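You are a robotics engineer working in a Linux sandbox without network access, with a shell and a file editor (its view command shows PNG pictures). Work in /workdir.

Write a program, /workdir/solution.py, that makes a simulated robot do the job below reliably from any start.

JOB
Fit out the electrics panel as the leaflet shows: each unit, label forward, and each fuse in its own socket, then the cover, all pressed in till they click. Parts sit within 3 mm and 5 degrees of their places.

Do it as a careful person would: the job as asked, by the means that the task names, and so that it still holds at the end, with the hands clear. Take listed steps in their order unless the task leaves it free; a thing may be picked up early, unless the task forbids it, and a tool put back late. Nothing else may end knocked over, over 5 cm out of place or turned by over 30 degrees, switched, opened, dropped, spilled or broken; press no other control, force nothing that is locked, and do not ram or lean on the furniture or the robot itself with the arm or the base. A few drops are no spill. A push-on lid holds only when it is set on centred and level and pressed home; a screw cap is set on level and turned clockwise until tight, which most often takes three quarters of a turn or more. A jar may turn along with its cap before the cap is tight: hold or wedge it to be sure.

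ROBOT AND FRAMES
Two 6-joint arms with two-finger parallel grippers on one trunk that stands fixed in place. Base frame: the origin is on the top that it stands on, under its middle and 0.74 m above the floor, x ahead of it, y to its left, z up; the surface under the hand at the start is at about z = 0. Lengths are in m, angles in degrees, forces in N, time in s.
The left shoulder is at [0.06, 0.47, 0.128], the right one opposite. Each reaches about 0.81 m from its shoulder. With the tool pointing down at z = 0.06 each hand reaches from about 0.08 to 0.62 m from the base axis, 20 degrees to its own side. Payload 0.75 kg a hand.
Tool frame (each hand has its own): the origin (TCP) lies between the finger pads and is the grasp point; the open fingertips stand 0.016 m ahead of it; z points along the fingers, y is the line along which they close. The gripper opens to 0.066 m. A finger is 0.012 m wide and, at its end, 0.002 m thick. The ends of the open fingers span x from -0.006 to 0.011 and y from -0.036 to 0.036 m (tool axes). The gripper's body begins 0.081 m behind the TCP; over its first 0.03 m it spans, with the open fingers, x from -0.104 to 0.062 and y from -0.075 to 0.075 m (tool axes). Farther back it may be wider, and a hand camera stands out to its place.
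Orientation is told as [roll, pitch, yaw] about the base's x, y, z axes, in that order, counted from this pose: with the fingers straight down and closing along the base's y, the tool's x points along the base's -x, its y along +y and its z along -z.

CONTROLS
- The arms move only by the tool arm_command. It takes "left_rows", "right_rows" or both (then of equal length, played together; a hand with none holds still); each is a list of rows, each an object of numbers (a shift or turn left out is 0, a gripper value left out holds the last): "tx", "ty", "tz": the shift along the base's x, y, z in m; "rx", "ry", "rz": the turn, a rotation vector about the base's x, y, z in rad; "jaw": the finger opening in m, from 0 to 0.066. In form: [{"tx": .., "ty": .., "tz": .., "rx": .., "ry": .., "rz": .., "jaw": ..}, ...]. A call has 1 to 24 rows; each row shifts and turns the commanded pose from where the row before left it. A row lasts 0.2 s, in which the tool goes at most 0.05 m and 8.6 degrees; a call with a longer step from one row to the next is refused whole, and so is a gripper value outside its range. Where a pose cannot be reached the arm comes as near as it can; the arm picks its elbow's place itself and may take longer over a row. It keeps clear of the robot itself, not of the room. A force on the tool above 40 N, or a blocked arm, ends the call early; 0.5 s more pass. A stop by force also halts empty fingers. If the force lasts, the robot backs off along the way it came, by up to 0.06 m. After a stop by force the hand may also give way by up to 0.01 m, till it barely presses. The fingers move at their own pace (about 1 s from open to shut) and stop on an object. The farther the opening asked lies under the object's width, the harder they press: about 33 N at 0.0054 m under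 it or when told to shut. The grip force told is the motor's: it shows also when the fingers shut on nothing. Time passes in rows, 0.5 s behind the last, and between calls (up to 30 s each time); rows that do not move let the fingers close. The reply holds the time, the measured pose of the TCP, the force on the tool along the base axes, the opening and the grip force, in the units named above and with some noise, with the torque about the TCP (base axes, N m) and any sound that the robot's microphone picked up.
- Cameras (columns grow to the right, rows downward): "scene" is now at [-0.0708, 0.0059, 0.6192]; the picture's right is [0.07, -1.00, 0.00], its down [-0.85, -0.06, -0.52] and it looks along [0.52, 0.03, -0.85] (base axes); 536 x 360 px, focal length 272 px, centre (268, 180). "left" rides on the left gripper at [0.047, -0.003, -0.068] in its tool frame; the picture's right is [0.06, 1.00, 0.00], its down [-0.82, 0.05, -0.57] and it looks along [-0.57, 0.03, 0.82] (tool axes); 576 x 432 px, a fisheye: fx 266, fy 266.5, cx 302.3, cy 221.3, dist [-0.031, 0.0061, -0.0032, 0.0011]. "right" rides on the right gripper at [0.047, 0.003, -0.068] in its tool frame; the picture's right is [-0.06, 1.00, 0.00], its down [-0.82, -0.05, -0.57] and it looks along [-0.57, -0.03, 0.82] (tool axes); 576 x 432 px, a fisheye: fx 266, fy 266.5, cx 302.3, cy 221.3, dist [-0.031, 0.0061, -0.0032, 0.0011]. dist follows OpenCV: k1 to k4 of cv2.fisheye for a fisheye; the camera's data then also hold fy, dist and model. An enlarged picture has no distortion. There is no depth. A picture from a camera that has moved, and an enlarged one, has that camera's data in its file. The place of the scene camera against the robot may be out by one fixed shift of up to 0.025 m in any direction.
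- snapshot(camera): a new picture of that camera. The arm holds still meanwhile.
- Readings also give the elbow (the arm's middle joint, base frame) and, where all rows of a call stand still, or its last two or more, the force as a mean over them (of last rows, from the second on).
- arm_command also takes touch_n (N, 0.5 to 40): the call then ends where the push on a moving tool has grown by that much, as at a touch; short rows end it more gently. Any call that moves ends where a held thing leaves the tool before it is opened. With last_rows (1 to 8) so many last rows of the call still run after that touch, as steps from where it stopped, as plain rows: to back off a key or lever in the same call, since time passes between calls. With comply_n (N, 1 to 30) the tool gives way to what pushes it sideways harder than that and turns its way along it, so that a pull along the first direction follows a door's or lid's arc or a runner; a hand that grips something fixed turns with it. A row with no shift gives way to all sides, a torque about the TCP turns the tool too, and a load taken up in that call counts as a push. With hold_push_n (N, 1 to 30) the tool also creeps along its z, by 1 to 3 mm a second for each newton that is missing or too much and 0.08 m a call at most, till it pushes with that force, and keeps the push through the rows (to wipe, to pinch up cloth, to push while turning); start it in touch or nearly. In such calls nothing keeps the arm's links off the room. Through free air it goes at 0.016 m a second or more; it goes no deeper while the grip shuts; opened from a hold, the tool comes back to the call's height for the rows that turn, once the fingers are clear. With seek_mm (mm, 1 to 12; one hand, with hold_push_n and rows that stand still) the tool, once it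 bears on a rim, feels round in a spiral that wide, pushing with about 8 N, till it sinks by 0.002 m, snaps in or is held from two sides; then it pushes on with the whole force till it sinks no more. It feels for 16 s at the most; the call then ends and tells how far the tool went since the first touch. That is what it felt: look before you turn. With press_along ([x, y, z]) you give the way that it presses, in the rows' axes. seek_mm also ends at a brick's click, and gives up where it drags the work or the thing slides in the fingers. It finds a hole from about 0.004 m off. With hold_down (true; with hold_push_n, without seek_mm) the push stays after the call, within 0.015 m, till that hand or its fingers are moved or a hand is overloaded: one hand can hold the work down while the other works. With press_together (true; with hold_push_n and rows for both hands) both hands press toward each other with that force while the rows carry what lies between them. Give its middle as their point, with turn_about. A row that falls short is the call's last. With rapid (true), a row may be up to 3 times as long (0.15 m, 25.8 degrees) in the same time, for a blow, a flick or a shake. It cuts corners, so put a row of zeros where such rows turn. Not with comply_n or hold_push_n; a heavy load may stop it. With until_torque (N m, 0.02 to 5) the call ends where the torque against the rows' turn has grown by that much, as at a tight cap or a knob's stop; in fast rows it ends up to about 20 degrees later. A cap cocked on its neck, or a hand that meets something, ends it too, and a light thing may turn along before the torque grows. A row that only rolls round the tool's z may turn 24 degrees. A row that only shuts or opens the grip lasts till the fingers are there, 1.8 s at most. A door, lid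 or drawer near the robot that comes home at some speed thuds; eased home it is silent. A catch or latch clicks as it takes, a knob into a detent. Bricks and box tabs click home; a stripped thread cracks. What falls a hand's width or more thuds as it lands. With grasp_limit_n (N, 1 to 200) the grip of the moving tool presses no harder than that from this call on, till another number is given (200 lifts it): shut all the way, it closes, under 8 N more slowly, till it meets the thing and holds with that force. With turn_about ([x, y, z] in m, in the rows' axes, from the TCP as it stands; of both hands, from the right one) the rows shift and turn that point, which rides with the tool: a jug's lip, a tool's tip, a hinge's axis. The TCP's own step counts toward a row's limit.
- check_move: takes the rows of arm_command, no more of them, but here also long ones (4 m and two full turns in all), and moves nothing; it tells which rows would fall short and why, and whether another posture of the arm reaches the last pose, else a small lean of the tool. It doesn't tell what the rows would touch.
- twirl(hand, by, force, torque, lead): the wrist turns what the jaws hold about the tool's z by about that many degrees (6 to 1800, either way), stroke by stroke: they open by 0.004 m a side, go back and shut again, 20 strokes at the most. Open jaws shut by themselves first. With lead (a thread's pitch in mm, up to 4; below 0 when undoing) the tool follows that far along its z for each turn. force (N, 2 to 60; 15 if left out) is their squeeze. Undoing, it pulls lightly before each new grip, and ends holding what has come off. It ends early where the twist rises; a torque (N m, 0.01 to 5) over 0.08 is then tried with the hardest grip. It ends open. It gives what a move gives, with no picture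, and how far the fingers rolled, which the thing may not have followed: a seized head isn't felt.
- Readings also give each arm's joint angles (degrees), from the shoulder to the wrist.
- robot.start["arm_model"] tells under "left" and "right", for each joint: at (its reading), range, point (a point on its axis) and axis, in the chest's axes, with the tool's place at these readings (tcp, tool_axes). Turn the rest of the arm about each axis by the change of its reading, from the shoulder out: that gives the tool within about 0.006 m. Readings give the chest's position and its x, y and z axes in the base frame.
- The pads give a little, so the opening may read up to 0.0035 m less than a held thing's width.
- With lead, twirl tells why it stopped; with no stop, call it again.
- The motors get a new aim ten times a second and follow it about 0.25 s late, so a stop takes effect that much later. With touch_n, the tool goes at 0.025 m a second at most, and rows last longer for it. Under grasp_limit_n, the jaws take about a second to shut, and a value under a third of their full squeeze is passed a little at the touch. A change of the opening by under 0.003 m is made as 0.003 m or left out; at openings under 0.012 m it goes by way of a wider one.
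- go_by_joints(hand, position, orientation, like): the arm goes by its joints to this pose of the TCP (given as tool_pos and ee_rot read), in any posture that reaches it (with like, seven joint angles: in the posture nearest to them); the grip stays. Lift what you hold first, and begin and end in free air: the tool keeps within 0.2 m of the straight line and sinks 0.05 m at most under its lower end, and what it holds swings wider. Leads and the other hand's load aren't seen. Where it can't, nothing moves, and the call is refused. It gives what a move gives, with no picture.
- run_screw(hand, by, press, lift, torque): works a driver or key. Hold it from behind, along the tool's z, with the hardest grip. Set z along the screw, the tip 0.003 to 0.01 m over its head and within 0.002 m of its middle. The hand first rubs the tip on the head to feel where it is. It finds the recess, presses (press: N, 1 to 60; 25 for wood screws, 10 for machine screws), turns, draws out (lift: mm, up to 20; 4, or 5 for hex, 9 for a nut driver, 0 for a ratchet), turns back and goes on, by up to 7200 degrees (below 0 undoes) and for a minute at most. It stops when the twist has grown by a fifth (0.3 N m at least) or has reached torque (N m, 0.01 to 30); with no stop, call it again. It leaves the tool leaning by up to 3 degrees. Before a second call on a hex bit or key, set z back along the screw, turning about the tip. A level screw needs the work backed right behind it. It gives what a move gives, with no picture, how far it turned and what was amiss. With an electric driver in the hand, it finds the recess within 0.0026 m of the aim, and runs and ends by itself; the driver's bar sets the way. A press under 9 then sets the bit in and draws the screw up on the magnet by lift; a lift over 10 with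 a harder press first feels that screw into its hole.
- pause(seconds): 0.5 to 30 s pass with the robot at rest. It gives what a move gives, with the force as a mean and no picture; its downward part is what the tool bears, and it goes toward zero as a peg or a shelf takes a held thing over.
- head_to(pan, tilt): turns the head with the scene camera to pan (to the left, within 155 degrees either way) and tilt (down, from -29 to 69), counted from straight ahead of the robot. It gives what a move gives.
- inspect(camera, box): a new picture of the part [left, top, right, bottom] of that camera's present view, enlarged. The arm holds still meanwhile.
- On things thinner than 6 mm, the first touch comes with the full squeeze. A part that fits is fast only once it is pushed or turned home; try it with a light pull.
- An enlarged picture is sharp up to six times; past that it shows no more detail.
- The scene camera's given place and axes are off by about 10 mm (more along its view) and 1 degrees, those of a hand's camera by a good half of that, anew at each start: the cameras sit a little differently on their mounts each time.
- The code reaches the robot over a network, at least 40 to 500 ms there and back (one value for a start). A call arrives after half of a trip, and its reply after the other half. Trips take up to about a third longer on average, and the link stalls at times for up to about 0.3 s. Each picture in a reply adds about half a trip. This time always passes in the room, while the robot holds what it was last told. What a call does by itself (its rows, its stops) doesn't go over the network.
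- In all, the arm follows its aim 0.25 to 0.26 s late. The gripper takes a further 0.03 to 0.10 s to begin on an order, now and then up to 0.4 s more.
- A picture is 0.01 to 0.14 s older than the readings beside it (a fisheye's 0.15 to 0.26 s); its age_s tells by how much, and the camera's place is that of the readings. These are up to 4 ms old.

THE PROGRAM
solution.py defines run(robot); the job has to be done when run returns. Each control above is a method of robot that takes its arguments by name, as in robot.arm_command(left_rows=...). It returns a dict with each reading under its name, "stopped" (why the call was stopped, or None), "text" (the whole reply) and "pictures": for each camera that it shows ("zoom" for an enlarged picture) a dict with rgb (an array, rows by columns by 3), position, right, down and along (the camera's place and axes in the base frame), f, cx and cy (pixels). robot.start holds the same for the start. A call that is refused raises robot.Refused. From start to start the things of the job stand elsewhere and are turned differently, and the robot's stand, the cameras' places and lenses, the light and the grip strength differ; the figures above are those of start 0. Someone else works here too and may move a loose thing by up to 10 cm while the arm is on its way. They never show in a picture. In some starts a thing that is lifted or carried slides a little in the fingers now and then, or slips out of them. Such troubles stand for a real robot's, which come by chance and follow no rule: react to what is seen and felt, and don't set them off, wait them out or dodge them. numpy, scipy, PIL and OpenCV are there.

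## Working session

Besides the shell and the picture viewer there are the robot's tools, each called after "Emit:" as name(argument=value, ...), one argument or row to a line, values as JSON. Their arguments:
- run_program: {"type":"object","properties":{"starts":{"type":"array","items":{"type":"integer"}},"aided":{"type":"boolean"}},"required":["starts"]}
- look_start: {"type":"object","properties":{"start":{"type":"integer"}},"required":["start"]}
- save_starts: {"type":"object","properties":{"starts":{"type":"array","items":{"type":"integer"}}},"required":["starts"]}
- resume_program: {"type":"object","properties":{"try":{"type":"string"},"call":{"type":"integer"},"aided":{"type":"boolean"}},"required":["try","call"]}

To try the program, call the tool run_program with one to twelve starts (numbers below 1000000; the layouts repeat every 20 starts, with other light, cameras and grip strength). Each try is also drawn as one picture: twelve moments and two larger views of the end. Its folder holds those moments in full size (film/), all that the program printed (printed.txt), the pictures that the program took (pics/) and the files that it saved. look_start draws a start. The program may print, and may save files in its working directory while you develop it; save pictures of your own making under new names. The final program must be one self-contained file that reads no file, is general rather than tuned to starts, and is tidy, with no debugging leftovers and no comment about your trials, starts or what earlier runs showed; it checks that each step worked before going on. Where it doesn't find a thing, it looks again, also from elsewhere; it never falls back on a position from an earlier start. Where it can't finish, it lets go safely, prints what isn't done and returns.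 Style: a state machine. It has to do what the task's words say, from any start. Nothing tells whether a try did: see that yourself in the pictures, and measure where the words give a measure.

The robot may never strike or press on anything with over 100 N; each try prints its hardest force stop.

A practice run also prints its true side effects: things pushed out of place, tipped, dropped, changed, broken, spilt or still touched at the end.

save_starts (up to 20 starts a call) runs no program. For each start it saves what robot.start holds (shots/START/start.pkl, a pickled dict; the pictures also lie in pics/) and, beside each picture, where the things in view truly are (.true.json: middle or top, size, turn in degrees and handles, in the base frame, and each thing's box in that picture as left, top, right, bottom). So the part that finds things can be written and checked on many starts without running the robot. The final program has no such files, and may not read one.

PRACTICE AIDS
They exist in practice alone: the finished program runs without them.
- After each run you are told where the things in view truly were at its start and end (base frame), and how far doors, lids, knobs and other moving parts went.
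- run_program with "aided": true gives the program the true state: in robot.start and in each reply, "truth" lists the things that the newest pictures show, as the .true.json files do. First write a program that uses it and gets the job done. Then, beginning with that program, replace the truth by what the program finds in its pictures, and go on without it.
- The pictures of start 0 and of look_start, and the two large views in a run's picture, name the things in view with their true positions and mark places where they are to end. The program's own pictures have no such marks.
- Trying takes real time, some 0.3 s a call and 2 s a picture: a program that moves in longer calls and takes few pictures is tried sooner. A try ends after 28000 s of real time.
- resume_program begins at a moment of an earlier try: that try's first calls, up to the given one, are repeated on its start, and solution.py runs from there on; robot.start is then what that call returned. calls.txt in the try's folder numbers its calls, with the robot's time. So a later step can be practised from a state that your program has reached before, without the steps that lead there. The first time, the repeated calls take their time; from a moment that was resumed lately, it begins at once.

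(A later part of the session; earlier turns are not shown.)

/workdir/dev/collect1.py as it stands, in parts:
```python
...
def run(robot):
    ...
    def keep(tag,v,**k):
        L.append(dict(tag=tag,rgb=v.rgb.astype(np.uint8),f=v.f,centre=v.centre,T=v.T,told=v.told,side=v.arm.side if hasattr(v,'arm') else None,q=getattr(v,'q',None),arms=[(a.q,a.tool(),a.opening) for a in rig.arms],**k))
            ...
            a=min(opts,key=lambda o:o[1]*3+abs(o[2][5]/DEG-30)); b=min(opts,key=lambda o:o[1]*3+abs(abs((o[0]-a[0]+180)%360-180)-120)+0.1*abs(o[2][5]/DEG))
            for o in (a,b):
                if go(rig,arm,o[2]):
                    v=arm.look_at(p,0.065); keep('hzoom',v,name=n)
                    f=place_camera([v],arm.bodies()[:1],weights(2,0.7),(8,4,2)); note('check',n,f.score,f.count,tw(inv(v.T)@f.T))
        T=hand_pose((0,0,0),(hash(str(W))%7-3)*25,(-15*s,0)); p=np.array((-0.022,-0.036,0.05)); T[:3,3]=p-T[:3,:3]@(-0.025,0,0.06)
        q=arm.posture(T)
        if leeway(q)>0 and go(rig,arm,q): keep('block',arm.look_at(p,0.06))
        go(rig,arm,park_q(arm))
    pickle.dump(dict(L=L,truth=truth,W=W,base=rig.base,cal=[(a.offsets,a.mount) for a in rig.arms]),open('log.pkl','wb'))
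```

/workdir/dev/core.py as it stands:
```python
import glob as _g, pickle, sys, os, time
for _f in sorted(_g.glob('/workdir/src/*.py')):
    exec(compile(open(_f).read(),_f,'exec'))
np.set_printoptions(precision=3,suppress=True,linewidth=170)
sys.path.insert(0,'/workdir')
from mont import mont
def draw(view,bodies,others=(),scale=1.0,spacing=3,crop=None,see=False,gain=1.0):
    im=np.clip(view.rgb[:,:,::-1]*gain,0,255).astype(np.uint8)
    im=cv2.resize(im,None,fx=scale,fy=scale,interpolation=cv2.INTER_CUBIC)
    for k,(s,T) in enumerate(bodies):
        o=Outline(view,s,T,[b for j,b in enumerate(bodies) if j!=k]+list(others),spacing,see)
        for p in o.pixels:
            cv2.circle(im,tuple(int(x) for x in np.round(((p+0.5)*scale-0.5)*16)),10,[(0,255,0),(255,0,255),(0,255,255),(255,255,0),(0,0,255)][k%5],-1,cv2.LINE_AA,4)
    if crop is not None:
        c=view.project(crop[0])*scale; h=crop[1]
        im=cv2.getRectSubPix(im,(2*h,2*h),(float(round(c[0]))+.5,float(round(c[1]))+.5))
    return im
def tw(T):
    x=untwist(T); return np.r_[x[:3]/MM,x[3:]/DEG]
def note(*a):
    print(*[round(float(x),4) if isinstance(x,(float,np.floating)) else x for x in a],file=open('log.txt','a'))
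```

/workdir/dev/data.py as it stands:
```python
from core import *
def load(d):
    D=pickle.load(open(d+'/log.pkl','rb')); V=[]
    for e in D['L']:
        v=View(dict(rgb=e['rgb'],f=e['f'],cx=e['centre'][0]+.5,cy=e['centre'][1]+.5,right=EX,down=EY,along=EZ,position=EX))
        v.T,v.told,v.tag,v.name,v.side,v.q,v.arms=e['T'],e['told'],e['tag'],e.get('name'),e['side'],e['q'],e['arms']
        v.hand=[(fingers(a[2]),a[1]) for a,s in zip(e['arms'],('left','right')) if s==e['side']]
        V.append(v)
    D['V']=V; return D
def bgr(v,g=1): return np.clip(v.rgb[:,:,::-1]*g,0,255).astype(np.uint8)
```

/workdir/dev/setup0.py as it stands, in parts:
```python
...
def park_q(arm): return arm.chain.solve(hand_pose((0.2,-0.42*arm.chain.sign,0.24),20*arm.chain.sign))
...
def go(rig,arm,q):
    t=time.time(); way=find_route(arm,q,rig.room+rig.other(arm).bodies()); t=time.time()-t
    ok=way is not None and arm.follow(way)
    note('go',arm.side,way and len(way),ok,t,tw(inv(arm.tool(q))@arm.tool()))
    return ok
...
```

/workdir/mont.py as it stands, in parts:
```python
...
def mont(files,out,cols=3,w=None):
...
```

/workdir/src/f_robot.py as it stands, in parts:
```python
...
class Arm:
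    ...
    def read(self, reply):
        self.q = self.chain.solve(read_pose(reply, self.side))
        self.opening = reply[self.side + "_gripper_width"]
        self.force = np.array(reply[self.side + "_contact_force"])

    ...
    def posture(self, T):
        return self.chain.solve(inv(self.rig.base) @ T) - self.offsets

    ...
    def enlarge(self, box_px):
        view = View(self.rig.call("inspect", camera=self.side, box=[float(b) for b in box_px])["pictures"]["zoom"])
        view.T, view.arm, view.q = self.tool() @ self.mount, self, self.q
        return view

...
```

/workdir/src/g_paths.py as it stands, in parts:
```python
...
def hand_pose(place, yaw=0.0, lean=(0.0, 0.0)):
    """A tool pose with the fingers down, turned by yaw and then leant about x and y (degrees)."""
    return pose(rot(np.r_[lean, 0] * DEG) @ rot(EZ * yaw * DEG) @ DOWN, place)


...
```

Emit:
run_program(
  starts=[101,102,103,105,106,107,108,109,110,111,112,113],
  aided=true,
)

```text
start 101: the program ran to its end; ended at 176 s after 86 calls; force stops 0; side effects: none; picture: runs/012_start101/film.png
truly, at the start (base frame, m): ignition unit middle [0.269, -0.164, 0.026], turned 40.0 degrees; voltage regulator middle [0.271, 0.228, 0.026], turned -6.0 degrees; starter relay middle [0.325, 0.268, 0.028], turned 20.0 degrees; flasher relay middle [0.135, -0.121, 0.029], turned -76.0 degrees; red fuse middle [0.164, -0.16, 0.029], turned -90.0 degrees; blue fuse middle [0.229, 0.165, 0.029], turned -90.0 degrees; yellow fuse middle [0.164, -0.205, 0.029], turned -90.0 degrees; fuse cover middle [0.133, -0.028, 0.026], turned 92.0 degrees; electrics panel middle [0.245, 0.0, 0.034], turned -90.0 degrees; electrics board middle [0.244, 0.0, 0.014], turned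 -90.0 degrees; electrics leaflet middle [0.514, -0.059, 0.133], turned -91.0 degrees
truly, at the end (base frame, m): ignition unit middle [0.269, -0.164, 0.026], turned 40.0 degrees; voltage regulator middle [0.271, 0.228, 0.026], turned -6.0 degrees; starter relay middle [0.325, 0.268, 0.028], turned 20.0 degrees; flasher relay middle [0.135, -0.121, 0.029], turned -76.0 degrees; red fuse middle [0.164, -0.16, 0.029], turned -90.0 degrees; blue fuse middle [0.229, 0.165, 0.029], turned -90.0 degrees; yellow fuse middle [0.164, -0.205, 0.029], turned -90.0 degrees; fuse cover middle [0.133, -0.028, 0.026], turned 92.0 degrees

start 102: the program ran to its end; ended at 164 s after 86 calls; force stops 0; side effects: none; picture: runs/012_start102/film.png
truly, at the start (base frame, m): ignition unit middle [0.172, -0.153, 0.026], turned -92.0 degrees; voltage regulator middle [0.356, 0.313, 0.021], turned 1.0 degrees; starter relay middle [0.333, 0.226, 0.028], turned 97.0 degrees; flasher relay middle [0.376, -0.289, 0.029], turned 14.0 degrees; red fuse middle [0.214, -0.16, 0.029], turned -90.0 degrees; blue fuse middle [0.279, 0.165, 0.029], turned -90.0 degrees; yellow fuse middle [0.214, -0.205, 0.029], turned -90.0 degrees; fuse cover middle [0.149, 0.148, 0.025], turned 170.0 degrees; electrics panel middle [0.295, 0.0, 0.034], turned -90.0 degrees; electrics board middle [0.294, 0.0, 0.014], turned -90.0 degrees; electrics leaflet middle [0.564, 0.0, 0.133], turned -90.0 degrees
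truly, at the end (base frame, m): ignition unit middle [0.172, -0.153, 0.026], turned -92.0 degrees; voltage regulator middle [0.356, 0.313, 0.021], turned 1.0 degrees; starter relay middle [0.333, 0.226, 0.028], turned 97.0 degrees; flasher relay middle [0.376, -0.289, 0.029], turned 14.0 degrees; red fuse middle [0.214, -0.16, 0.029], turned -90.0 degrees; blue fuse middle [0.279, 0.165, 0.029], turned -90.0 degrees; yellow fuse middle [0.214, -0.205, 0.029], turned -90.0 degrees; fuse cover middle [0.149, 0.148, 0.025], turned 170.0 degrees

start 103: the program ran to its end; ended at 169 s after 86 calls; force stops 0; side effects: none; picture: runs/012_start103/film.png
truly, at the start (base frame, m): ignition unit middle [0.305, -0.298, 0.026], turned -119.0 degrees; voltage regulator middle [0.424, 0.124, 0.026], turned -180.0 degrees; starter relay middle [0.419, 0.045, 0.028], turned -125.0 degrees; flasher relay middle [0.451, -0.124, 0.015], turned 1.0 degrees; red fuse middle [0.214, -0.16, 0.029], turned -90.0 degrees; blue fuse middle [0.279, 0.165, 0.029], turned -90.0 degrees; yellow fuse middle [0.214, -0.205, 0.029], turned -90.0 degrees; fuse cover middle [0.376, 0.292, 0.026], turned -86.0 degrees; electrics panel middle [0.295, 0.0, 0.034], turned -90.0 degrees; electrics board middle [0.294, 0.0, 0.014], turned -90.0 degrees; electrics leaflet middle [0.564, 0.0, 0.133], turned -90.0 degrees
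truly, at the end (base frame, m): ignition unit middle [0.305, -0.298, 0.026], turned -119.0 degrees; voltage regulator middle [0.424, 0.124, 0.026], turned -180.0 degrees; starter relay middle [0.419, 0.045, 0.028], turned -125.0 degrees; flasher relay middle [0.451, -0.124, 0.015], turned 1.0 degrees; red fuse middle [0.214, -0.16, 0.029], turned -90.0 degrees; blue fuse middle [0.279, 0.165, 0.029], turned -90.0 degrees; yellow fuse middle [0.214, -0.205, 0.029], turned -90.0 degrees; fuse cover middle [0.376, 0.292, 0.026], turned -86.0 degrees

start 105: the program ran to its end; ended at 174 s after 86 calls; force stops 0; side effects: none; picture: runs/012_start105/film.png
truly, at the start (base frame, m): ignition unit middle [0.153, -0.186, 0.026], turned 128.0 degrees; voltage regulator middle [0.257, 0.226, 0.04], turned -170.0 degrees; starter relay middle [0.342, 0.256, 0.028], turned 160.0 degrees; flasher relay middle [0.413, -0.209, 0.029], turned -38.0 degrees; red fuse middle [0.214, -0.16, 0.029], turned -90.0 degrees; blue fuse middle [0.279, 0.165, 0.029], turned -90.0 degrees; yellow fuse middle [0.214, -0.205, 0.029], turned -90.0 degrees; fuse cover middle [0.14, -0.049, 0.022], turned -106.0 degrees; electrics panel middle [0.295, 0.0, 0.034], turned -90.0 degrees; electrics board middle [0.294, 0.0, 0.014], turned -90.0 degrees; electrics leaflet middle [0.574, -0.051, 0.133], turned -91.0 degrees
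truly, at the end (base frame, m): ignition unit middle [0.153, -0.186, 0.026], turned 128.0 degrees; voltage regulator middle [0.257, 0.226, 0.04], turned -170.0 degrees; starter relay middle [0.342, 0.256, 0.028], turned 160.0 degrees; flasher relay middle [0.413, -0.209, 0.029], turned -38.0 degrees; red fuse middle [0.214, -0.16, 0.029], turned -90.0 degrees; blue fuse middle [0.279, 0.165, 0.029], turned -90.0 degrees; yellow fuse middle [0.214, -0.205, 0.029], turned -90.0 degrees; fuse cover middle [0.14, -0.049, 0.022], turned -106.0 degrees

start 106: the program ran to its end; ended at 171 s after 85 calls; force stops 0; side effects: none; picture: runs/012_start106/film.png
truly, at the start (base frame, m): ignition unit middle [0.454, -0.201, 0.026], turned 178.0 degrees; voltage regulator middle [0.418, 0.313, 0.021], turned -73.0 degrees; starter relay middle [0.456, 0.238, 0.028], turned 54.0 degrees; flasher relay middle [0.447, -0.279, 0.029], turned 78.0 degrees; red fuse middle [0.264, -0.16, 0.029], turned -90.0 degrees; blue fuse middle [0.329, 0.165, 0.029], turned -90.0 degrees; yellow fuse middle [0.264, -0.205, 0.029], turned -90.0 degrees; fuse cover middle [0.249, 0.278, 0.026], turned 135.0 degrees; electrics panel middle [0.345, 0.0, 0.034], turned -90.0 degrees; electrics board middle [0.344, 0.0, 0.014], turned -90.0 degrees; electrics leaflet middle [0.621, 0.064, 0.133], turned -92.0 degrees
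truly, at the end (base frame, m): ignition unit middle [0.454, -0.201, 0.026], turned 178.0 degrees; voltage regulator middle [0.418, 0.313, 0.021], turned -73.0 degrees; starter relay middle [0.456, 0.238, 0.028], turned 54.0 degrees; flasher relay middle [0.447, -0.279, 0.029], turned 78.0 degrees; red fuse middle [0.264, -0.16, 0.029], turned -90.0 degrees; blue fuse middle [0.329, 0.165, 0.029], turned -90.0 degrees; yellow fuse middle [0.264, -0.205, 0.029], turned -90.0 degrees; fuse cover middle [0.249, 0.278, 0.026], turned 135.0 degrees

start 107: the program ran to its end; ended at 164 s after 85 calls; force stops 0; side effects: none; picture: runs/012_start107/film.png
truly, at the start (base frame, m): ignition unit middle [0.436, -0.005, 0.026], turned -88.0 degrees; voltage regulator middle [0.144, -0.013, 0.022], turned 156.0 degrees; starter relay middle [0.377, 0.224, 0.028], turned 64.0 degrees; flasher relay middle [0.416, -0.135, 0.029], turned -171.0 degrees; red fuse middle [0.214, -0.16, 0.029], turned -90.0 degrees; blue fuse middle [0.279, 0.165, 0.029], turned -90.0 degrees; yellow fuse middle [0.214, -0.205, 0.029], turned -90.0 degrees; fuse cover middle [0.396, 0.275, 0.026], turned -180.0 degrees; electrics panel middle [0.295, 0.0, 0.034], turned -90.0 degrees; electrics board middle [0.294, 0.0, 0.014], turned -90.0 degrees; electrics leaflet middle [0.564, 0.0, 0.133], turned -90.0 degrees
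truly, at the end (base frame, m): ignition unit middle [0.436, -0.005, 0.026], turned -88.0 degrees; voltage regulator middle [0.144, -0.013, 0.022], turned 156.0 degrees; starter relay middle [0.377, 0.224, 0.028], turned 64.0 degrees; flasher relay middle [0.416, -0.135, 0.029], turned -171.0 degrees; red fuse middle [0.214, -0.16, 0.029], turned -90.0 degrees; blue fuse middle [0.279, 0.165, 0.029], turned -90.0 degrees; yellow fuse middle [0.214, -0.205, 0.029], turned -90.0 degrees; fuse cover middle [0.396, 0.275, 0.026], turned -180.0 degrees

start 108: the program ran to its end; ended at 177 s after 85 calls; force stops 0; side effects: none; picture: runs/012_start108/film.png
truly, at the start (base frame, m): ignition unit middle [0.212, -0.278, 0.026], turned 102.0 degrees; voltage regulator middle [0.402, 0.138, 0.026], turned 158.0 degrees; starter relay middle [0.168, 0.005, 0.028], turned 42.0 degrees; flasher relay middle [0.445, -0.056, 0.024], turned 25.0 degrees; red fuse middle [0.214, -0.16, 0.029], turned -90.0 degrees; blue fuse middle [0.279, 0.165, 0.029], turned -90.0 degrees; yellow fuse middle [0.214, -0.205, 0.029], turned -90.0 degrees; fuse cover middle [0.215, 0.176, 0.026], turned -46.0 degrees
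truly, at the end (base frame, m): ignition unit middle [0.212, -0.278, 0.026], turned 102.0 degrees; voltage regulator middle [0.402, 0.138, 0.026], turned 158.0 degrees; starter relay middle [0.168, 0.005, 0.028], turned 42.0 degrees; flasher relay middle [0.445, -0.056, 0.024], turned 25.0 degrees; blue fuse middle [0.279, 0.165, 0.029], turned -90.0 degrees; yellow fuse middle [0.214, -0.205, 0.029], turned -90.0 degrees; fuse cover middle [0.215, 0.176, 0.026], turned -46.0 degrees

start 109: the program ran to its end; ended at 169 s after 88 calls; force stops 0; side effects: none; picture: runs/012_start109/film.png
truly, at the start (base frame, m): ignition unit middle [0.317, -0.273, 0.026], turned 54.0 degrees; voltage regulator middle [0.265, 0.318, 0.02], turned -83.0 degrees; starter relay middle [0.46, 0.026, 0.014], turned -22.0 degrees; flasher relay middle [0.277, -0.198, 0.029], turned 163.0 degrees; red fuse middle [0.214, -0.16, 0.029], turned -90.0 degrees; blue fuse middle [0.279, 0.165, 0.029], turned -90.0 degrees; yellow fuse middle [0.214, -0.205, 0.029], turned -90.0 degrees; fuse cover middle [0.412, 0.214, 0.026], turned -67.0 degrees; electrics panel middle [0.295, 0.0, 0.034], turned -90.0 degrees; electrics board middle [0.294, 0.0, 0.014], turned -90.0 degrees; electrics leaflet middle [0.579, -0.006, 0.133], turned -89.0 degrees
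truly, at the end (base frame, m): ignition unit middle [0.317, -0.273, 0.026], turned 54.0 degrees; voltage regulator middle [0.265, 0.318, 0.02], turned -83.0 degrees; starter relay middle [0.46, 0.026, 0.014], turned -22.0 degrees; flasher relay middle [0.277, -0.198, 0.029], turned 163.0 degrees; red fuse middle [0.214, -0.16, 0.029], turned -90.0 degrees; blue fuse middle [0.279, 0.165, 0.029], turned -90.0 degrees; yellow fuse middle [0.214, -0.205, 0.029], turned -90.0 degrees; fuse cover middle [0.412, 0.214, 0.026], turned -67.0 degrees

start 110: the program ran to its end; ended at 189 s after 86 calls; force stops 0; side effects: none; picture: runs/012_start110/film.png
truly, at the start (base frame, m): ignition unit middle [0.138, -0.026, 0.022], turned -62.0 degrees; voltage regulator middle [0.415, 0.257, 0.026], turned 94.0 degrees; starter relay middle [0.294, 0.287, 0.028], turned 89.0 degrees; flasher relay middle [0.395, -0.116, 0.029], turned -85.0 degrees; red fuse middle [0.214, -0.16, 0.029], turned -90.0 degrees; blue fuse middle [0.279, 0.165, 0.029], turned -90.0 degrees; yellow fuse middle [0.214, -0.205, 0.029], turned -90.0 degrees; fuse cover middle [0.145, 0.189, 0.024], turned 51.0 degrees; electrics panel middle [0.295, 0.0, 0.034], turned -90.0 degrees; electrics board middle [0.294, 0.0, 0.014], turned -90.0 degrees; electrics leaflet middle [0.572, -0.016, 0.133], turned -87.0 degrees
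truly, at the end (base frame, m): ignition unit middle [0.138, -0.026, 0.022], turned -62.0 degrees; voltage regulator middle [0.415, 0.257, 0.026], turned 94.0 degrees; starter relay middle [0.294, 0.287, 0.028], turned 89.0 degrees; flasher relay middle [0.395, -0.116, 0.029], turned -85.0 degrees; red fuse middle [0.214, -0.16, 0.029], turned -90.0 degrees; blue fuse middle [0.279, 0.165, 0.029], turned -90.0 degrees; yellow fuse middle [0.214, -0.205, 0.029], turned -90.0 degrees; fuse cover middle [0.145, 0.189, 0.024], turned 51.0 degrees

start 111: the program ran to its end; ended at 180 s after 86 calls; force stops 0; side effects: none; picture: runs/012_start111/film.png
truly, at the start (base frame, m): ignition unit middle [0.411, 0.093, 0.026], turned 100.0 degrees; voltage regulator middle [0.283, 0.308, 0.023], turned -179.0 degrees; starter relay middle [0.471, 0.213, 0.014], turned -8.0 degrees; flasher relay middle [0.304, -0.227, 0.029], turned 47.0 degrees; red fuse middle [0.214, -0.16, 0.029], turned -90.0 degrees; blue fuse middle [0.279, 0.165, 0.029], turned -90.0 degrees; yellow fuse middle [0.214, -0.205, 0.029], turned -90.0 degrees; fuse cover middle [0.112, 0.074, 0.017], turned 76.0 degrees; electrics panel middle [0.295, 0.0, 0.034], turned -90.0 degrees; electrics board middle [0.294, 0.0, 0.014], turned -90.0 degrees; electrics leaflet middle [0.566, -0.019, 0.133], turned -90.0 degrees
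truly, at the end (base frame, m): ignition unit middle [0.411, 0.093, 0.026], turned 100.0 degrees; voltage regulator middle [0.283, 0.308, 0.023], turned -179.0 degrees; starter relay middle [0.471, 0.213, 0.014], turned -8.0 degrees; flasher relay middle [0.304, -0.227, 0.029], turned 47.0 degrees; red fuse middle [0.214, -0.16, 0.029], turned -90.0 degrees; blue fuse middle [0.279, 0.165, 0.029], turned -90.0 degrees; yellow fuse middle [0.214, -0.205, 0.029], turned -90.0 degrees; fuse cover middle [0.112, 0.074, 0.017], turned 76.0 degrees

start 112: the program ran to its end; ended at 169 s after 85 calls; force stops 0; side effects: none; picture: runs/012_start112/film.png
truly, at the start (base frame, m): ignition unit middle [0.197, -0.294, 0.026], turned -46.0 degrees; voltage regulator middle [0.42, -0.051, 0.026], turned -138.0 degrees; starter relay middle [0.422, 0.086, 0.028], turned -56.0 degrees; flasher relay middle [0.385, -0.173, 0.029], turned -106.0 degrees; red fuse middle [0.214, -0.16, 0.029], turned -90.0 degrees; blue fuse middle [0.279, 0.165, 0.029], turned -90.0 degrees; yellow fuse middle [0.214, -0.205, 0.029], turned -90.0 degrees; fuse cover middle [0.19, 0.25, 0.026], turned -126.0 degrees; electrics panel middle [0.295, 0.0, 0.034], turned -90.0 degrees; electrics board middle [0.294, 0.0, 0.014], turned -90.0 degrees; electrics leaflet middle [0.578, 0.026, 0.133], turned -90.0 degrees
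truly, at the end (base frame, m): ignition unit middle [0.197, -0.294, 0.026], turned -46.0 degrees; voltage regulator middle [0.42, -0.051, 0.026], turned -138.0 degrees; starter relay middle [0.388, 0.152, 0.028], turned -160.0 degrees; flasher relay middle [0.385, -0.173, 0.029], turned -106.0 degrees; red fuse middle [0.214, -0.16, 0.029], turned -90.0 degrees; blue fuse middle [0.279, 0.165, 0.029], turned -90.0 degrees; yellow fuse middle [0.214, -0.205, 0.029], turned -90.0 degrees; fuse cover middle [0.19, 0.25, 0.026], turned -126.0 degrees

start 113: the program crashed; ended at 129 s after 69 calls; force stops 0; side effects: none; picture: runs/012_start113/film.png
truly, at the start (base frame, m): ignition unit middle [0.417, -0.025, 0.026], turned 124.0 degrees; voltage regulator middle [0.351, 0.31, 0.023], turned -171.0 degrees; starter relay middle [0.118, -0.01, 0.014], turned 173.0 degrees; flasher relay middle [0.397, -0.286, 0.029], turned 75.0 degrees; red fuse middle [0.214, -0.16, 0.029], turned -90.0 degrees; blue fuse middle [0.279, 0.165, 0.029], turned -90.0 degrees; yellow fuse middle [0.214, -0.205, 0.029], turned -90.0 degrees; fuse cover middle [0.268, 0.316, 0.023], turned 59.0 degrees; electrics panel middle [0.295, 0.0, 0.034], turned -90.0 degrees; electrics board middle [0.294, 0.0, 0.014], turned -90.0 degrees; electrics leaflet middle [0.571, 0.01, 0.133], turned -88.0 degrees
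truly, at the end (base frame, m): ignition unit middle [0.417, -0.025, 0.026], turned 124.0 degrees; voltage regulator middle [0.351, 0.31, 0.023], turned -171.0 degrees; starter relay middle [0.118, -0.01, 0.014], turned 173.0 degrees; flasher relay middle [0.397, -0.286, 0.029], turned 75.0 degrees; red fuse middle [0.214, -0.16, 0.029], turned -90.0 degrees; blue fuse middle [0.279, 0.165, 0.029], turned -90.0 degrees; yellow fuse middle [0.214, -0.205, 0.029], turned -90.0 degrees; fuse cover middle [0.268, 0.316, 0.023], turned 59.0 degrees; electrics leaflet middle [0.571, 0.01, 0.133], turned -88.0 degrees; electrics panel middle [0.295, 0.0, 0.034], turned -90.0 degrees; electrics board middle [0.294, 0.0, 0.014], turned -90.0 degrees
Traceback (most recent call last):
  File "solution.py", line 31, in run
    a=min(opts,key=lambda o:o[1]*3+abs(o[2][5]/DEG-30)); b=min(opts,key=lambda o:o[1]*3+abs(abs((o[0]-a[0]+180)%360-180)-120)+0.1*abs(o[2][5]/DEG))
ValueError: min() iterable argument is empty
```

```bash
cd /workdir; sed -i 's/^MAST = .*/MAST = Shape([box(-60, 22, -22, 22, 0, 700, BLACK), box(-60, 48, -48, 48, 0, 20, BLACK)])/' src/c_models.py; python3 - <<'EOF'
s=open('dev/collect1.py').read()
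s=s.replace("            a=min(opts","            if not opts: continue\n            a=min(opts")
s=s.replace("        go(rig,arm,park_q(arm))\n    pickle","""        if s>0 and go(rig,arm,arm.posture(rig.base@hand_pose((0.17,0.2,0.2),-120,(0,0)))): keep('mast',arm.enlarge((72,0,504,432)))
        go(rig,arm,park_q(arm))
    pickle""")
open('solution.py','w').write(s); open('dev/collect1.py','w').write(s)
EOF
```

```text
(no output)
```

Emit:
run_program(
  starts=[113,114,115,116,117,118,119,100],
  aided=true,
)

```text
start 113: the program ran to its end; ended at 178 s after 87 calls; force stops 0; side effects: none; picture: runs/013_start113/film.png
truly, at the start (base frame, m): ignition unit middle [0.417, -0.025, 0.026], turned 124.0 degrees; voltage regulator middle [0.351, 0.31, 0.023], turned -171.0 degrees; starter relay middle [0.118, -0.01, 0.014], turned 173.0 degrees; flasher relay middle [0.397, -0.286, 0.029], turned 75.0 degrees; red fuse middle [0.214, -0.16, 0.029], turned -90.0 degrees; blue fuse middle [0.279, 0.165, 0.029], turned -90.0 degrees; yellow fuse middle [0.214, -0.205, 0.029], turned -90.0 degrees; fuse cover middle [0.268, 0.316, 0.023], turned 59.0 degrees; electrics panel middle [0.295, 0.0, 0.034], turned -90.0 degrees; electrics board middle [0.294, 0.0, 0.014], turned -90.0 degrees; electrics leaflet middle [0.571, 0.01, 0.133], turned -88.0 degrees
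truly, at the end (base frame, m): ignition unit middle [0.417, -0.025, 0.026], turned 124.0 degrees; voltage regulator middle [0.351, 0.31, 0.023], turned -171.0 degrees; starter relay middle [0.118, -0.01, 0.014], turned 173.0 degrees; flasher relay middle [0.397, -0.286, 0.029], turned 75.0 degrees; red fuse middle [0.214, -0.16, 0.029], turned -90.0 degrees; blue fuse middle [0.279, 0.165, 0.029], turned -90.0 degrees; yellow fuse middle [0.214, -0.205, 0.029], turned -90.0 degrees; fuse cover middle [0.268, 0.316, 0.023], turned 59.0 degrees

start 114: the program ran to its end; ended at 181 s after 87 calls; force stops 0; side effects: none; picture: runs/013_start114/film.png
truly, at the start (base frame, m): ignition unit middle [0.279, -0.192, 0.026], turned -179.0 degrees; voltage regulator middle [0.331, 0.317, 0.02], turned -83.0 degrees; starter relay middle [0.419, 0.123, 0.028], turned 8.0 degrees; flasher relay middle [0.122, -0.091, 0.015], turned -178.0 degrees; red fuse middle [0.214, -0.16, 0.029], turned -90.0 degrees; blue fuse middle [0.279, 0.165, 0.029], turned -90.0 degrees; yellow fuse middle [0.214, -0.205, 0.029], turned -90.0 degrees; fuse cover middle [0.272, 0.315, 0.023], turned -73.0 degrees; electrics panel middle [0.295, 0.0, 0.034], turned -90.0 degrees; electrics board middle [0.294, 0.0, 0.014], turned -90.0 degrees; electrics leaflet middle [0.581, -0.028, 0.133], turned -90.0 degrees
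truly, at the end (base frame, m): ignition unit middle [0.279, -0.192, 0.026], turned -179.0 degrees; voltage regulator middle [0.331, 0.317, 0.02], turned -83.0 degrees; starter relay middle [0.419, 0.123, 0.028], turned 8.0 degrees; flasher relay middle [0.122, -0.091, 0.015], turned -178.0 degrees; red fuse middle [0.214, -0.16, 0.029], turned -90.0 degrees; blue fuse middle [0.279, 0.165, 0.029], turned -90.0 degrees; yellow fuse middle [0.214, -0.205, 0.029], turned -90.0 degrees; fuse cover middle [0.272, 0.315, 0.023], turned -73.0 degrees

start 115: the program ran to its end; ended at 167 s after 88 calls; force stops 0; side effects: none; picture: runs/013_start115/film.png
truly, at the start (base frame, m): ignition unit middle [0.137, -0.039, 0.021], turned -13.0 degrees; voltage regulator middle [0.18, 0.089, 0.026], turned -129.0 degrees; starter relay middle [0.4, 0.224, 0.028], turned -148.0 degrees; flasher relay middle [0.449, -0.142, 0.015], turned -2.0 degrees; red fuse middle [0.214, -0.16, 0.029], turned -90.0 degrees; blue fuse middle [0.279, 0.165, 0.029], turned -90.0 degrees; yellow fuse middle [0.214, -0.205, 0.029], turned -90.0 degrees; fuse cover middle [0.145, 0.214, 0.024], turned 129.0 degrees; electrics panel middle [0.295, 0.0, 0.034], turned -90.0 degrees; electrics board middle [0.294, 0.0, 0.014], turned -90.0 degrees; electrics leaflet middle [0.57, 0.024, 0.133], turned -89.0 degrees
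truly, at the end (base frame, m): ignition unit middle [0.137, -0.039, 0.021], turned -13.0 degrees; voltage regulator middle [0.18, 0.089, 0.026], turned -129.0 degrees; starter relay middle [0.4, 0.224, 0.028], turned -148.0 degrees; flasher relay middle [0.449, -0.142, 0.015], turned -2.0 degrees; red fuse middle [0.214, -0.16, 0.029], turned -90.0 degrees; blue fuse middle [0.279, 0.165, 0.029], turned -90.0 degrees; yellow fuse middle [0.214, -0.205, 0.029], turned -90.0 degrees; fuse cover middle [0.145, 0.214, 0.024], turned 129.0 degrees

start 116: the program ran to its end; ended at 191 s after 87 calls; force stops 0; side effects: none; picture: runs/013_start116/film.png
truly, at the start (base frame, m): ignition unit middle [0.456, 0.077, 0.026], turned 123.0 degrees; voltage regulator middle [0.224, -0.016, 0.026], turned 38.0 degrees; starter relay middle [0.358, 0.317, 0.02], turned 81.0 degrees; flasher relay middle [0.179, -0.114, 0.022], turned -162.0 degrees; red fuse middle [0.264, -0.16, 0.029], turned -90.0 degrees; blue fuse middle [0.329, 0.165, 0.029], turned -90.0 degrees; yellow fuse middle [0.264, -0.205, 0.029], turned -90.0 degrees; fuse cover middle [0.447, 0.278, 0.026], turned -25.0 degrees; electrics panel middle [0.345, 0.0, 0.034], turned -90.0 degrees; electrics board middle [0.344, 0.0, 0.014], turned -90.0 degrees; electrics leaflet middle [0.616, -0.077, 0.133], turned -88.0 degrees
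truly, at the end (base frame, m): ignition unit middle [0.456, 0.077, 0.026], turned 123.0 degrees; voltage regulator middle [0.224, -0.016, 0.026], turned 38.0 degrees; starter relay middle [0.358, 0.317, 0.02], turned 81.0 degrees; flasher relay middle [0.179, -0.114, 0.022], turned -162.0 degrees; red fuse middle [0.264, -0.16, 0.029], turned -90.0 degrees; blue fuse middle [0.329, 0.165, 0.029], turned -90.0 degrees; yellow fuse middle [0.264, -0.205, 0.029], turned -90.0 degrees; fuse cover middle [0.447, 0.278, 0.026], turned -25.0 degrees

start 117: the program ran to its end; ended at 189 s after 90 calls; force stops 0; side effects: none; picture: runs/013_start117/film.png
truly, at the start (base frame, m): ignition unit middle [0.143, -0.092, 0.023], turned -119.0 degrees; voltage regulator middle [0.175, 0.022, 0.026], turned -176.0 degrees; starter relay middle [0.463, 0.21, 0.02], turned 5.0 degrees; flasher relay middle [0.394, -0.265, 0.029], turned 34.0 degrees; red fuse middle [0.214, -0.16, 0.029], turned -90.0 degrees; blue fuse middle [0.279, 0.165, 0.029], turned -90.0 degrees; yellow fuse middle [0.214, -0.205, 0.029], turned -90.0 degrees; fuse cover middle [0.211, 0.247, 0.026], turned 66.0 degrees; electrics panel middle [0.295, 0.0, 0.034], turned -90.0 degrees; electrics board middle [0.294, 0.0, 0.014], turned -90.0 degrees; electrics leaflet middle [0.576, 0.018, 0.133], turned -91.0 degrees
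truly, at the end (base frame, m): ignition unit middle [0.143, -0.092, 0.023], turned -119.0 degrees; voltage regulator middle [0.175, 0.022, 0.026], turned -176.0 degrees; starter relay middle [0.463, 0.21, 0.02], turned 5.0 degrees; flasher relay middle [0.394, -0.265, 0.029], turned 34.0 degrees; red fuse middle [0.214, -0.16, 0.029], turned -90.0 degrees; blue fuse middle [0.279, 0.165, 0.029], turned -90.0 degrees; yellow fuse middle [0.214, -0.205, 0.029], turned -90.0 degrees; fuse cover middle [0.211, 0.247, 0.026], turned 66.0 degrees

start 118: the program ran to its end; ended at 201 s after 87 calls; force stops 0; side effects: none; picture: runs/013_start118/film.png
truly, at the start (base frame, m): ignition unit middle [0.169, -0.29, 0.026], turned 13.0 degrees; voltage regulator middle [0.168, 0.04, 0.026], turned 153.0 degrees; starter relay middle [0.291, 0.282, 0.028], turned 10.0 degrees; flasher relay middle [0.096, -0.153, 0.015], turned -175.0 degrees; red fuse middle [0.214, -0.16, 0.029], turned -90.0 degrees; blue fuse middle [0.279, 0.165, 0.029], turned -90.0 degrees; yellow fuse middle [0.214, -0.205, 0.029], turned -90.0 degrees; fuse cover middle [0.169, 0.161, 0.026], turned -86.0 degrees; electrics panel middle [0.295, 0.0, 0.034], turned -90.0 degrees; electrics board middle [0.294, 0.0, 0.014], turned -90.0 degrees; electrics leaflet middle [0.557, -0.11, 0.133], turned -89.0 degrees
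truly, at the end (base frame, m): ignition unit middle [0.169, -0.29, 0.026], turned 13.0 degrees; voltage regulator middle [0.168, 0.04, 0.026], turned 153.0 degrees; starter relay middle [0.291, 0.282, 0.028], turned 10.0 degrees; flasher relay middle [0.096, -0.153, 0.015], turned -175.0 degrees; red fuse middle [0.214, -0.16, 0.029], turned -90.0 degrees; blue fuse middle [0.279, 0.165, 0.029], turned -90.0 degrees; yellow fuse middle [0.214, -0.205, 0.029], turned -90.0 degrees; fuse cover middle [0.169, 0.161, 0.026], turned -86.0 degrees

start 119: the program ran to its end; ended at 182 s after 87 calls; force stops 0; side effects: none; picture: runs/013_start119/film.png
truly, at the start (base frame, m): ignition unit middle [0.463, -0.144, 0.026], turned 166.0 degrees; voltage regulator middle [0.217, 0.055, 0.026], turned 131.0 degrees; starter relay middle [0.46, -0.027, 0.028], turned 173.0 degrees; flasher relay middle [0.226, -0.1, 0.029], turned -50.0 degrees; red fuse middle [0.264, -0.16, 0.029], turned -90.0 degrees; blue fuse middle [0.329, 0.165, 0.029], turned -90.0 degrees; yellow fuse middle [0.264, -0.205, 0.029], turned -90.0 degrees; fuse cover middle [0.212, 0.172, 0.026], turned -99.0 degrees; electrics panel middle [0.345, 0.0, 0.034], turned -90.0 degrees; electrics board middle [0.344, 0.0, 0.014], turned -90.0 degrees; electrics leaflet middle [0.625, -0.008, 0.133], turned -89.0 degrees
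truly, at the end (base frame, m): ignition unit middle [0.463, -0.144, 0.026], turned 166.0 degrees; voltage regulator middle [0.217, 0.055, 0.026], turned 131.0 degrees; starter relay middle [0.46, -0.027, 0.028], turned 173.0 degrees; flasher relay middle [0.226, -0.1, 0.029], turned -50.0 degrees; red fuse middle [0.264, -0.16, 0.029], turned -90.0 degrees; blue fuse middle [0.329, 0.165, 0.029], turned -90.0 degrees; yellow fuse middle [0.264, -0.205, 0.029], turned -90.0 degrees; fuse cover middle [0.212, 0.172, 0.026], turned -99.0 degrees

start 100: the program ran to its end; ended at 182 s after 88 calls; force stops 0; side effects: none; picture: runs/013_start100/film.png
truly, at the start (base frame, m): ignition unit middle [0.422, -0.261, 0.026], turned 123.0 degrees; voltage regulator middle [0.215, -0.098, 0.026], turned 97.0 degrees; starter relay middle [0.207, 0.067, 0.028], turned -159.0 degrees; flasher relay middle [0.282, -0.262, 0.029], turned 155.0 degrees; red fuse middle [0.264, -0.16, 0.029], turned -90.0 degrees; blue fuse middle [0.329, 0.165, 0.029], turned -90.0 degrees; yellow fuse middle [0.264, -0.205, 0.029], turned -90.0 degrees; fuse cover middle [0.241, 0.252, 0.026], turned -76.0 degrees; electrics panel middle [0.345, 0.0, 0.034], turned -90.0 degrees; electrics board middle [0.344, 0.0, 0.014], turned -90.0 degrees; electrics leaflet middle [0.611, -0.107, 0.133], turned -90.0 degrees
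truly, at the end (base frame, m): ignition unit middle [0.422, -0.261, 0.026], turned 123.0 degrees; voltage regulator middle [0.215, -0.098, 0.026], turned 97.0 degrees; starter relay middle [0.207, 0.067, 0.028], turned -159.0 degrees; flasher relay middle [0.239, -0.271, 0.029], turned -88.0 degrees; red fuse middle [0.264, -0.16, 0.029], turned -90.0 degrees; blue fuse middle [0.329, 0.165, 0.029], turned -90.0 degrees; yellow fuse middle [0.264, -0.205, 0.029], turned -90.0 degrees; fuse cover middle [0.241, 0.252, 0.026], turned -76.0 degrees
```

```bash
cd /workdir; python3 - <<'EOF'
import sys,glob; sys.path.insert(0,'dev')
from data import *
I=[]
for d in sorted(glob.glob('runs/01[23]_*')):
    if not os.path.exists(d+'/log.pkl'): continue
    D=load(d); print(d,tw(inv(D['base'])),tw(D['W'])[0], [ (o/DEG).round(1) for o,m in D['cal']])
    I+=[bgr(v) for v in D['V'] if v.tag=='all']
mont(I,'tmp/m.png',4,500)
EOF
```

```text
runs/012_start101 [247.796  -5.067  -1.338  -0.071  -0.017  -0.586] -244.5 [array([-0.3, -0.4, -1.2,  1.1,  0.4,  2.6]), array([ 0.3,  0. ,  0.1, -3.3,  0.5,  0.5])]
runs/012_start102 [289.332  -1.248  -0.687   0.008   0.022  -0.453] -294.5 [array([ 0.3, -0. ,  0. , -0.2,  0.6,  1.6]), array([-0.8,  0.4, -0.2,  0.6,  3. , -5.5])]
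runs/012_start103 [297.125  -3.038   0.168   0.004  -0.049  -1.103] -294.5 [array([ 2.3,  0.8, -1.3, -3.7, -1.6,  0.8]), array([-1.6, -0.2, -0.1,  1.8,  1.8, -0.2])]
runs/012_start105 [295.423  -2.539  -0.331   0.031  -0.014  -0.403] -294.5 [array([-0.3, -0.2, -0.2,  2. , -1.3, -0.3]), array([ 0.5,  0.4, -0.3, -2.6,  0.8, -1.8])]
runs/012_start106 [339.006  -2.11   -0.96    0.002   0.034  -0.053] -344.5 [array([-0.2, -0. ,  0.2,  1.1,  0.8,  0.5]), array([ 0.6,  0.1,  0.1, -2.6,  1.3,  1.4])]
runs/012_start107 [296.924  -4.24   -0.712   0.034   0.034  -0.581] -294.5 [array([-0.1, -0.1, -0. ,  1.9, -2.3,  6.6]), array([-0.1,  0.3,  0. , -2.2,  0.7,  0.5])]
runs/012_start108 [291.359   2.859   0.199  -0.016  -0.074   0.318] -294.5 [array([-0.1, -0.1, -0.1, -1. ,  2. ,  0.4]), array([-0.3, -0.2, -0.2,  1.9,  0.3, -2.1])]
runs/012_start109 [291.54   -0.782  -0.148   0.021  -0.031   0.64 ] -294.5 [array([-1.4, -0.1, -0.3,  2.6,  2.6, -5.9]), array([ 1.6,  0.4, -0.4, -3.6, -0.1,  0.9])]
runs/012_start110 [296.377   0.427  -0.424  -0.03   -0.009  -0.444] -294.5 [array([ 0.4, -0.1,  0.3, -1. , -1.4, -0.9]), array([-1.7, -0.2, -0.2,  3.7,  1.2, -3. ])]
runs/012_start111 [290.544  -2.586  -0.873  -0.049   0.007  -0.135] -294.5 [array([-1. , -0.9, -0.9,  2.3,  3.3, -4.1]), array([-0.5,  0.2,  0. , -0.1,  2.4, -1.9])]
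runs/012_start112 [289.309   3.913  -0.469  -0.005   0.008   0.233] -294.5 [array([ 0.8,  0.2, -0.1, -3.6,  2.6, -0.4]), array([-1.7, -0.2,  0.2,  5.2,  1.4, -0.2])]
runs/013_start100 [346.094  -1.924  -0.957   0.014   0.057  -0.216] -344.5 [array([ 0.1,  0.1, -0.1,  0.4, -1.2,  3. ]), array([ 0.2,  0.4, -0.3, -1.7,  0.3, -1.8])]
runs/013_start113 [294.624   1.527  -0.191  -0.024   0.002   0.341] -294.5 [array([-1.6, -0. ,  0.1,  2.5,  1.9,  1.5]), array([-0.8, -0.5,  0.4,  2.7, -0.6,  1.7])]
runs/013_start114 [297.019  -2.928  -0.674   0.001   0.019  -0.566] -294.5 [array([ 0.4,  0.3, -0.5,  0.4, -1.6,  0.6]), array([-0.5,  0.3, -0.3, -0.9,  1.1, -1. ])]
runs/013_start115 [294.832  -2.028   0.976  -0.028  -0.086  -0.622] -294.5 [array([-1.2, -0.7,  0.3,  4.6, -0.9, -3. ]), array([-2. , -0.8,  0.1,  3.8,  2. , -1. ])]
runs/013_start116 [345.754  -1.718  -1.157   0.002   0.062  -0.411] -344.5 [array([ 2. ,  0.6, -0.5, -4.4, -1.4, -1.1]), array([ 0.6,  0.4, -0.3, -2.7,  0.3, -0.2])]
runs/013_start117 [290.842  -0.569  -0.738  -0.01    0.03   -0.196] -294.5 [array([ 0.9,  0.8, -0.9, -2.6,  1.3, -4.7]), array([ 0.6,  0.3, -0.2, -2.6,  1.4,  0.3])]
runs/013_start118 [298.984  -1.289  -0.13   -0.005  -0.012  -0.394] -294.5 [array([-0.2, -0.2,  0.2,  1. , -1.9, -0.3]), array([-1.6, -0.2,  0. ,  2.8,  0.3,  1.9])]
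runs/013_start119 [341.685   0.529  -1.089   0.035   0.052  -0.062] -344.5 [array([ 1.3,  0.4, -0.5, -3.3,  0.3, -2.1]), array([ 0.4,  0.3,  0.1, -1.4,  0.5, -1.9])]
```

View /workdir/tmp/m.png

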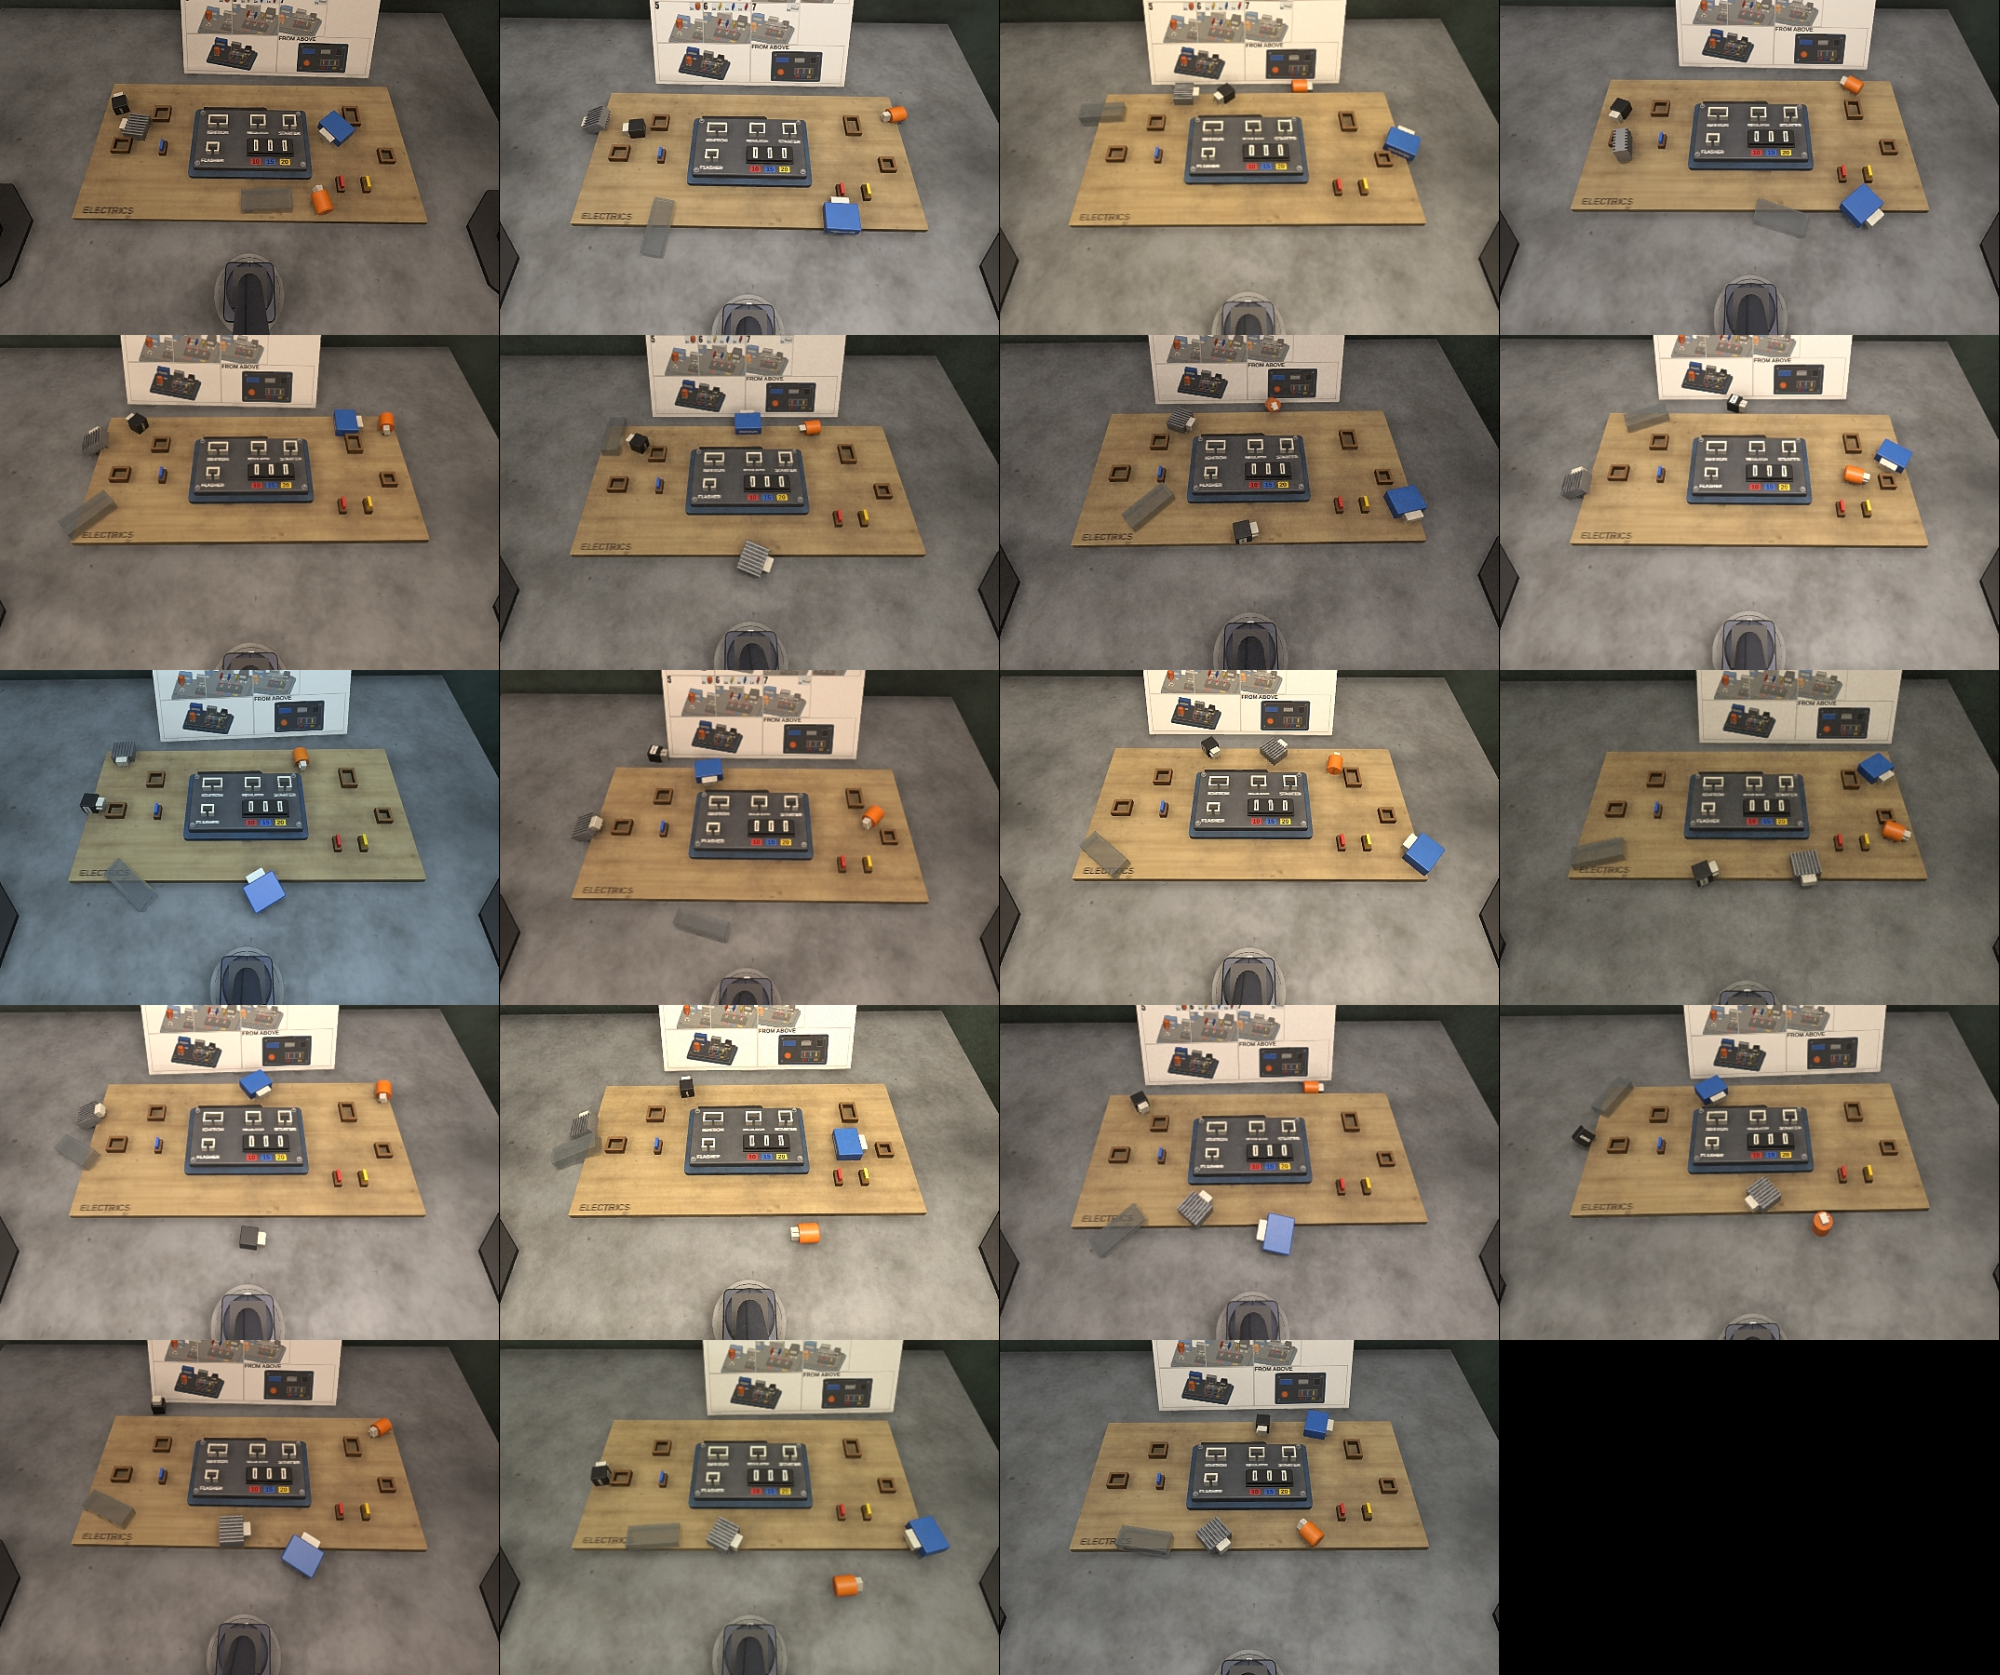

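```bash
cd /workdir; python3 - <<'EOF'
import sys,glob; sys.path.insert(0,'dev')
from data import *
I=[];J=[];K=[]
for d in ('runs/012_start101','runs/012_start102','runs/012_start112','runs/013_start114'):
    D=load(d)
    I+=[bgr(v,1.3) for v in D['V'] if v.tag=='block']
    J+=[draw(v,[(MAST,D['base'])]) for v in D['V'] if v.tag=='mast']
    K+=[cv2.resize(bgr(v,1.2)[150:430,150:430],(576,576),interpolation=cv2.INTER_CUBIC) for v in D['V'] if v.tag=='hzoom' and v.name.endswith('fuse')]
mont(I[:6]+J[:1]+K[:2],'tmp/m.png',3)
EOF
```

```text
(no output)
```

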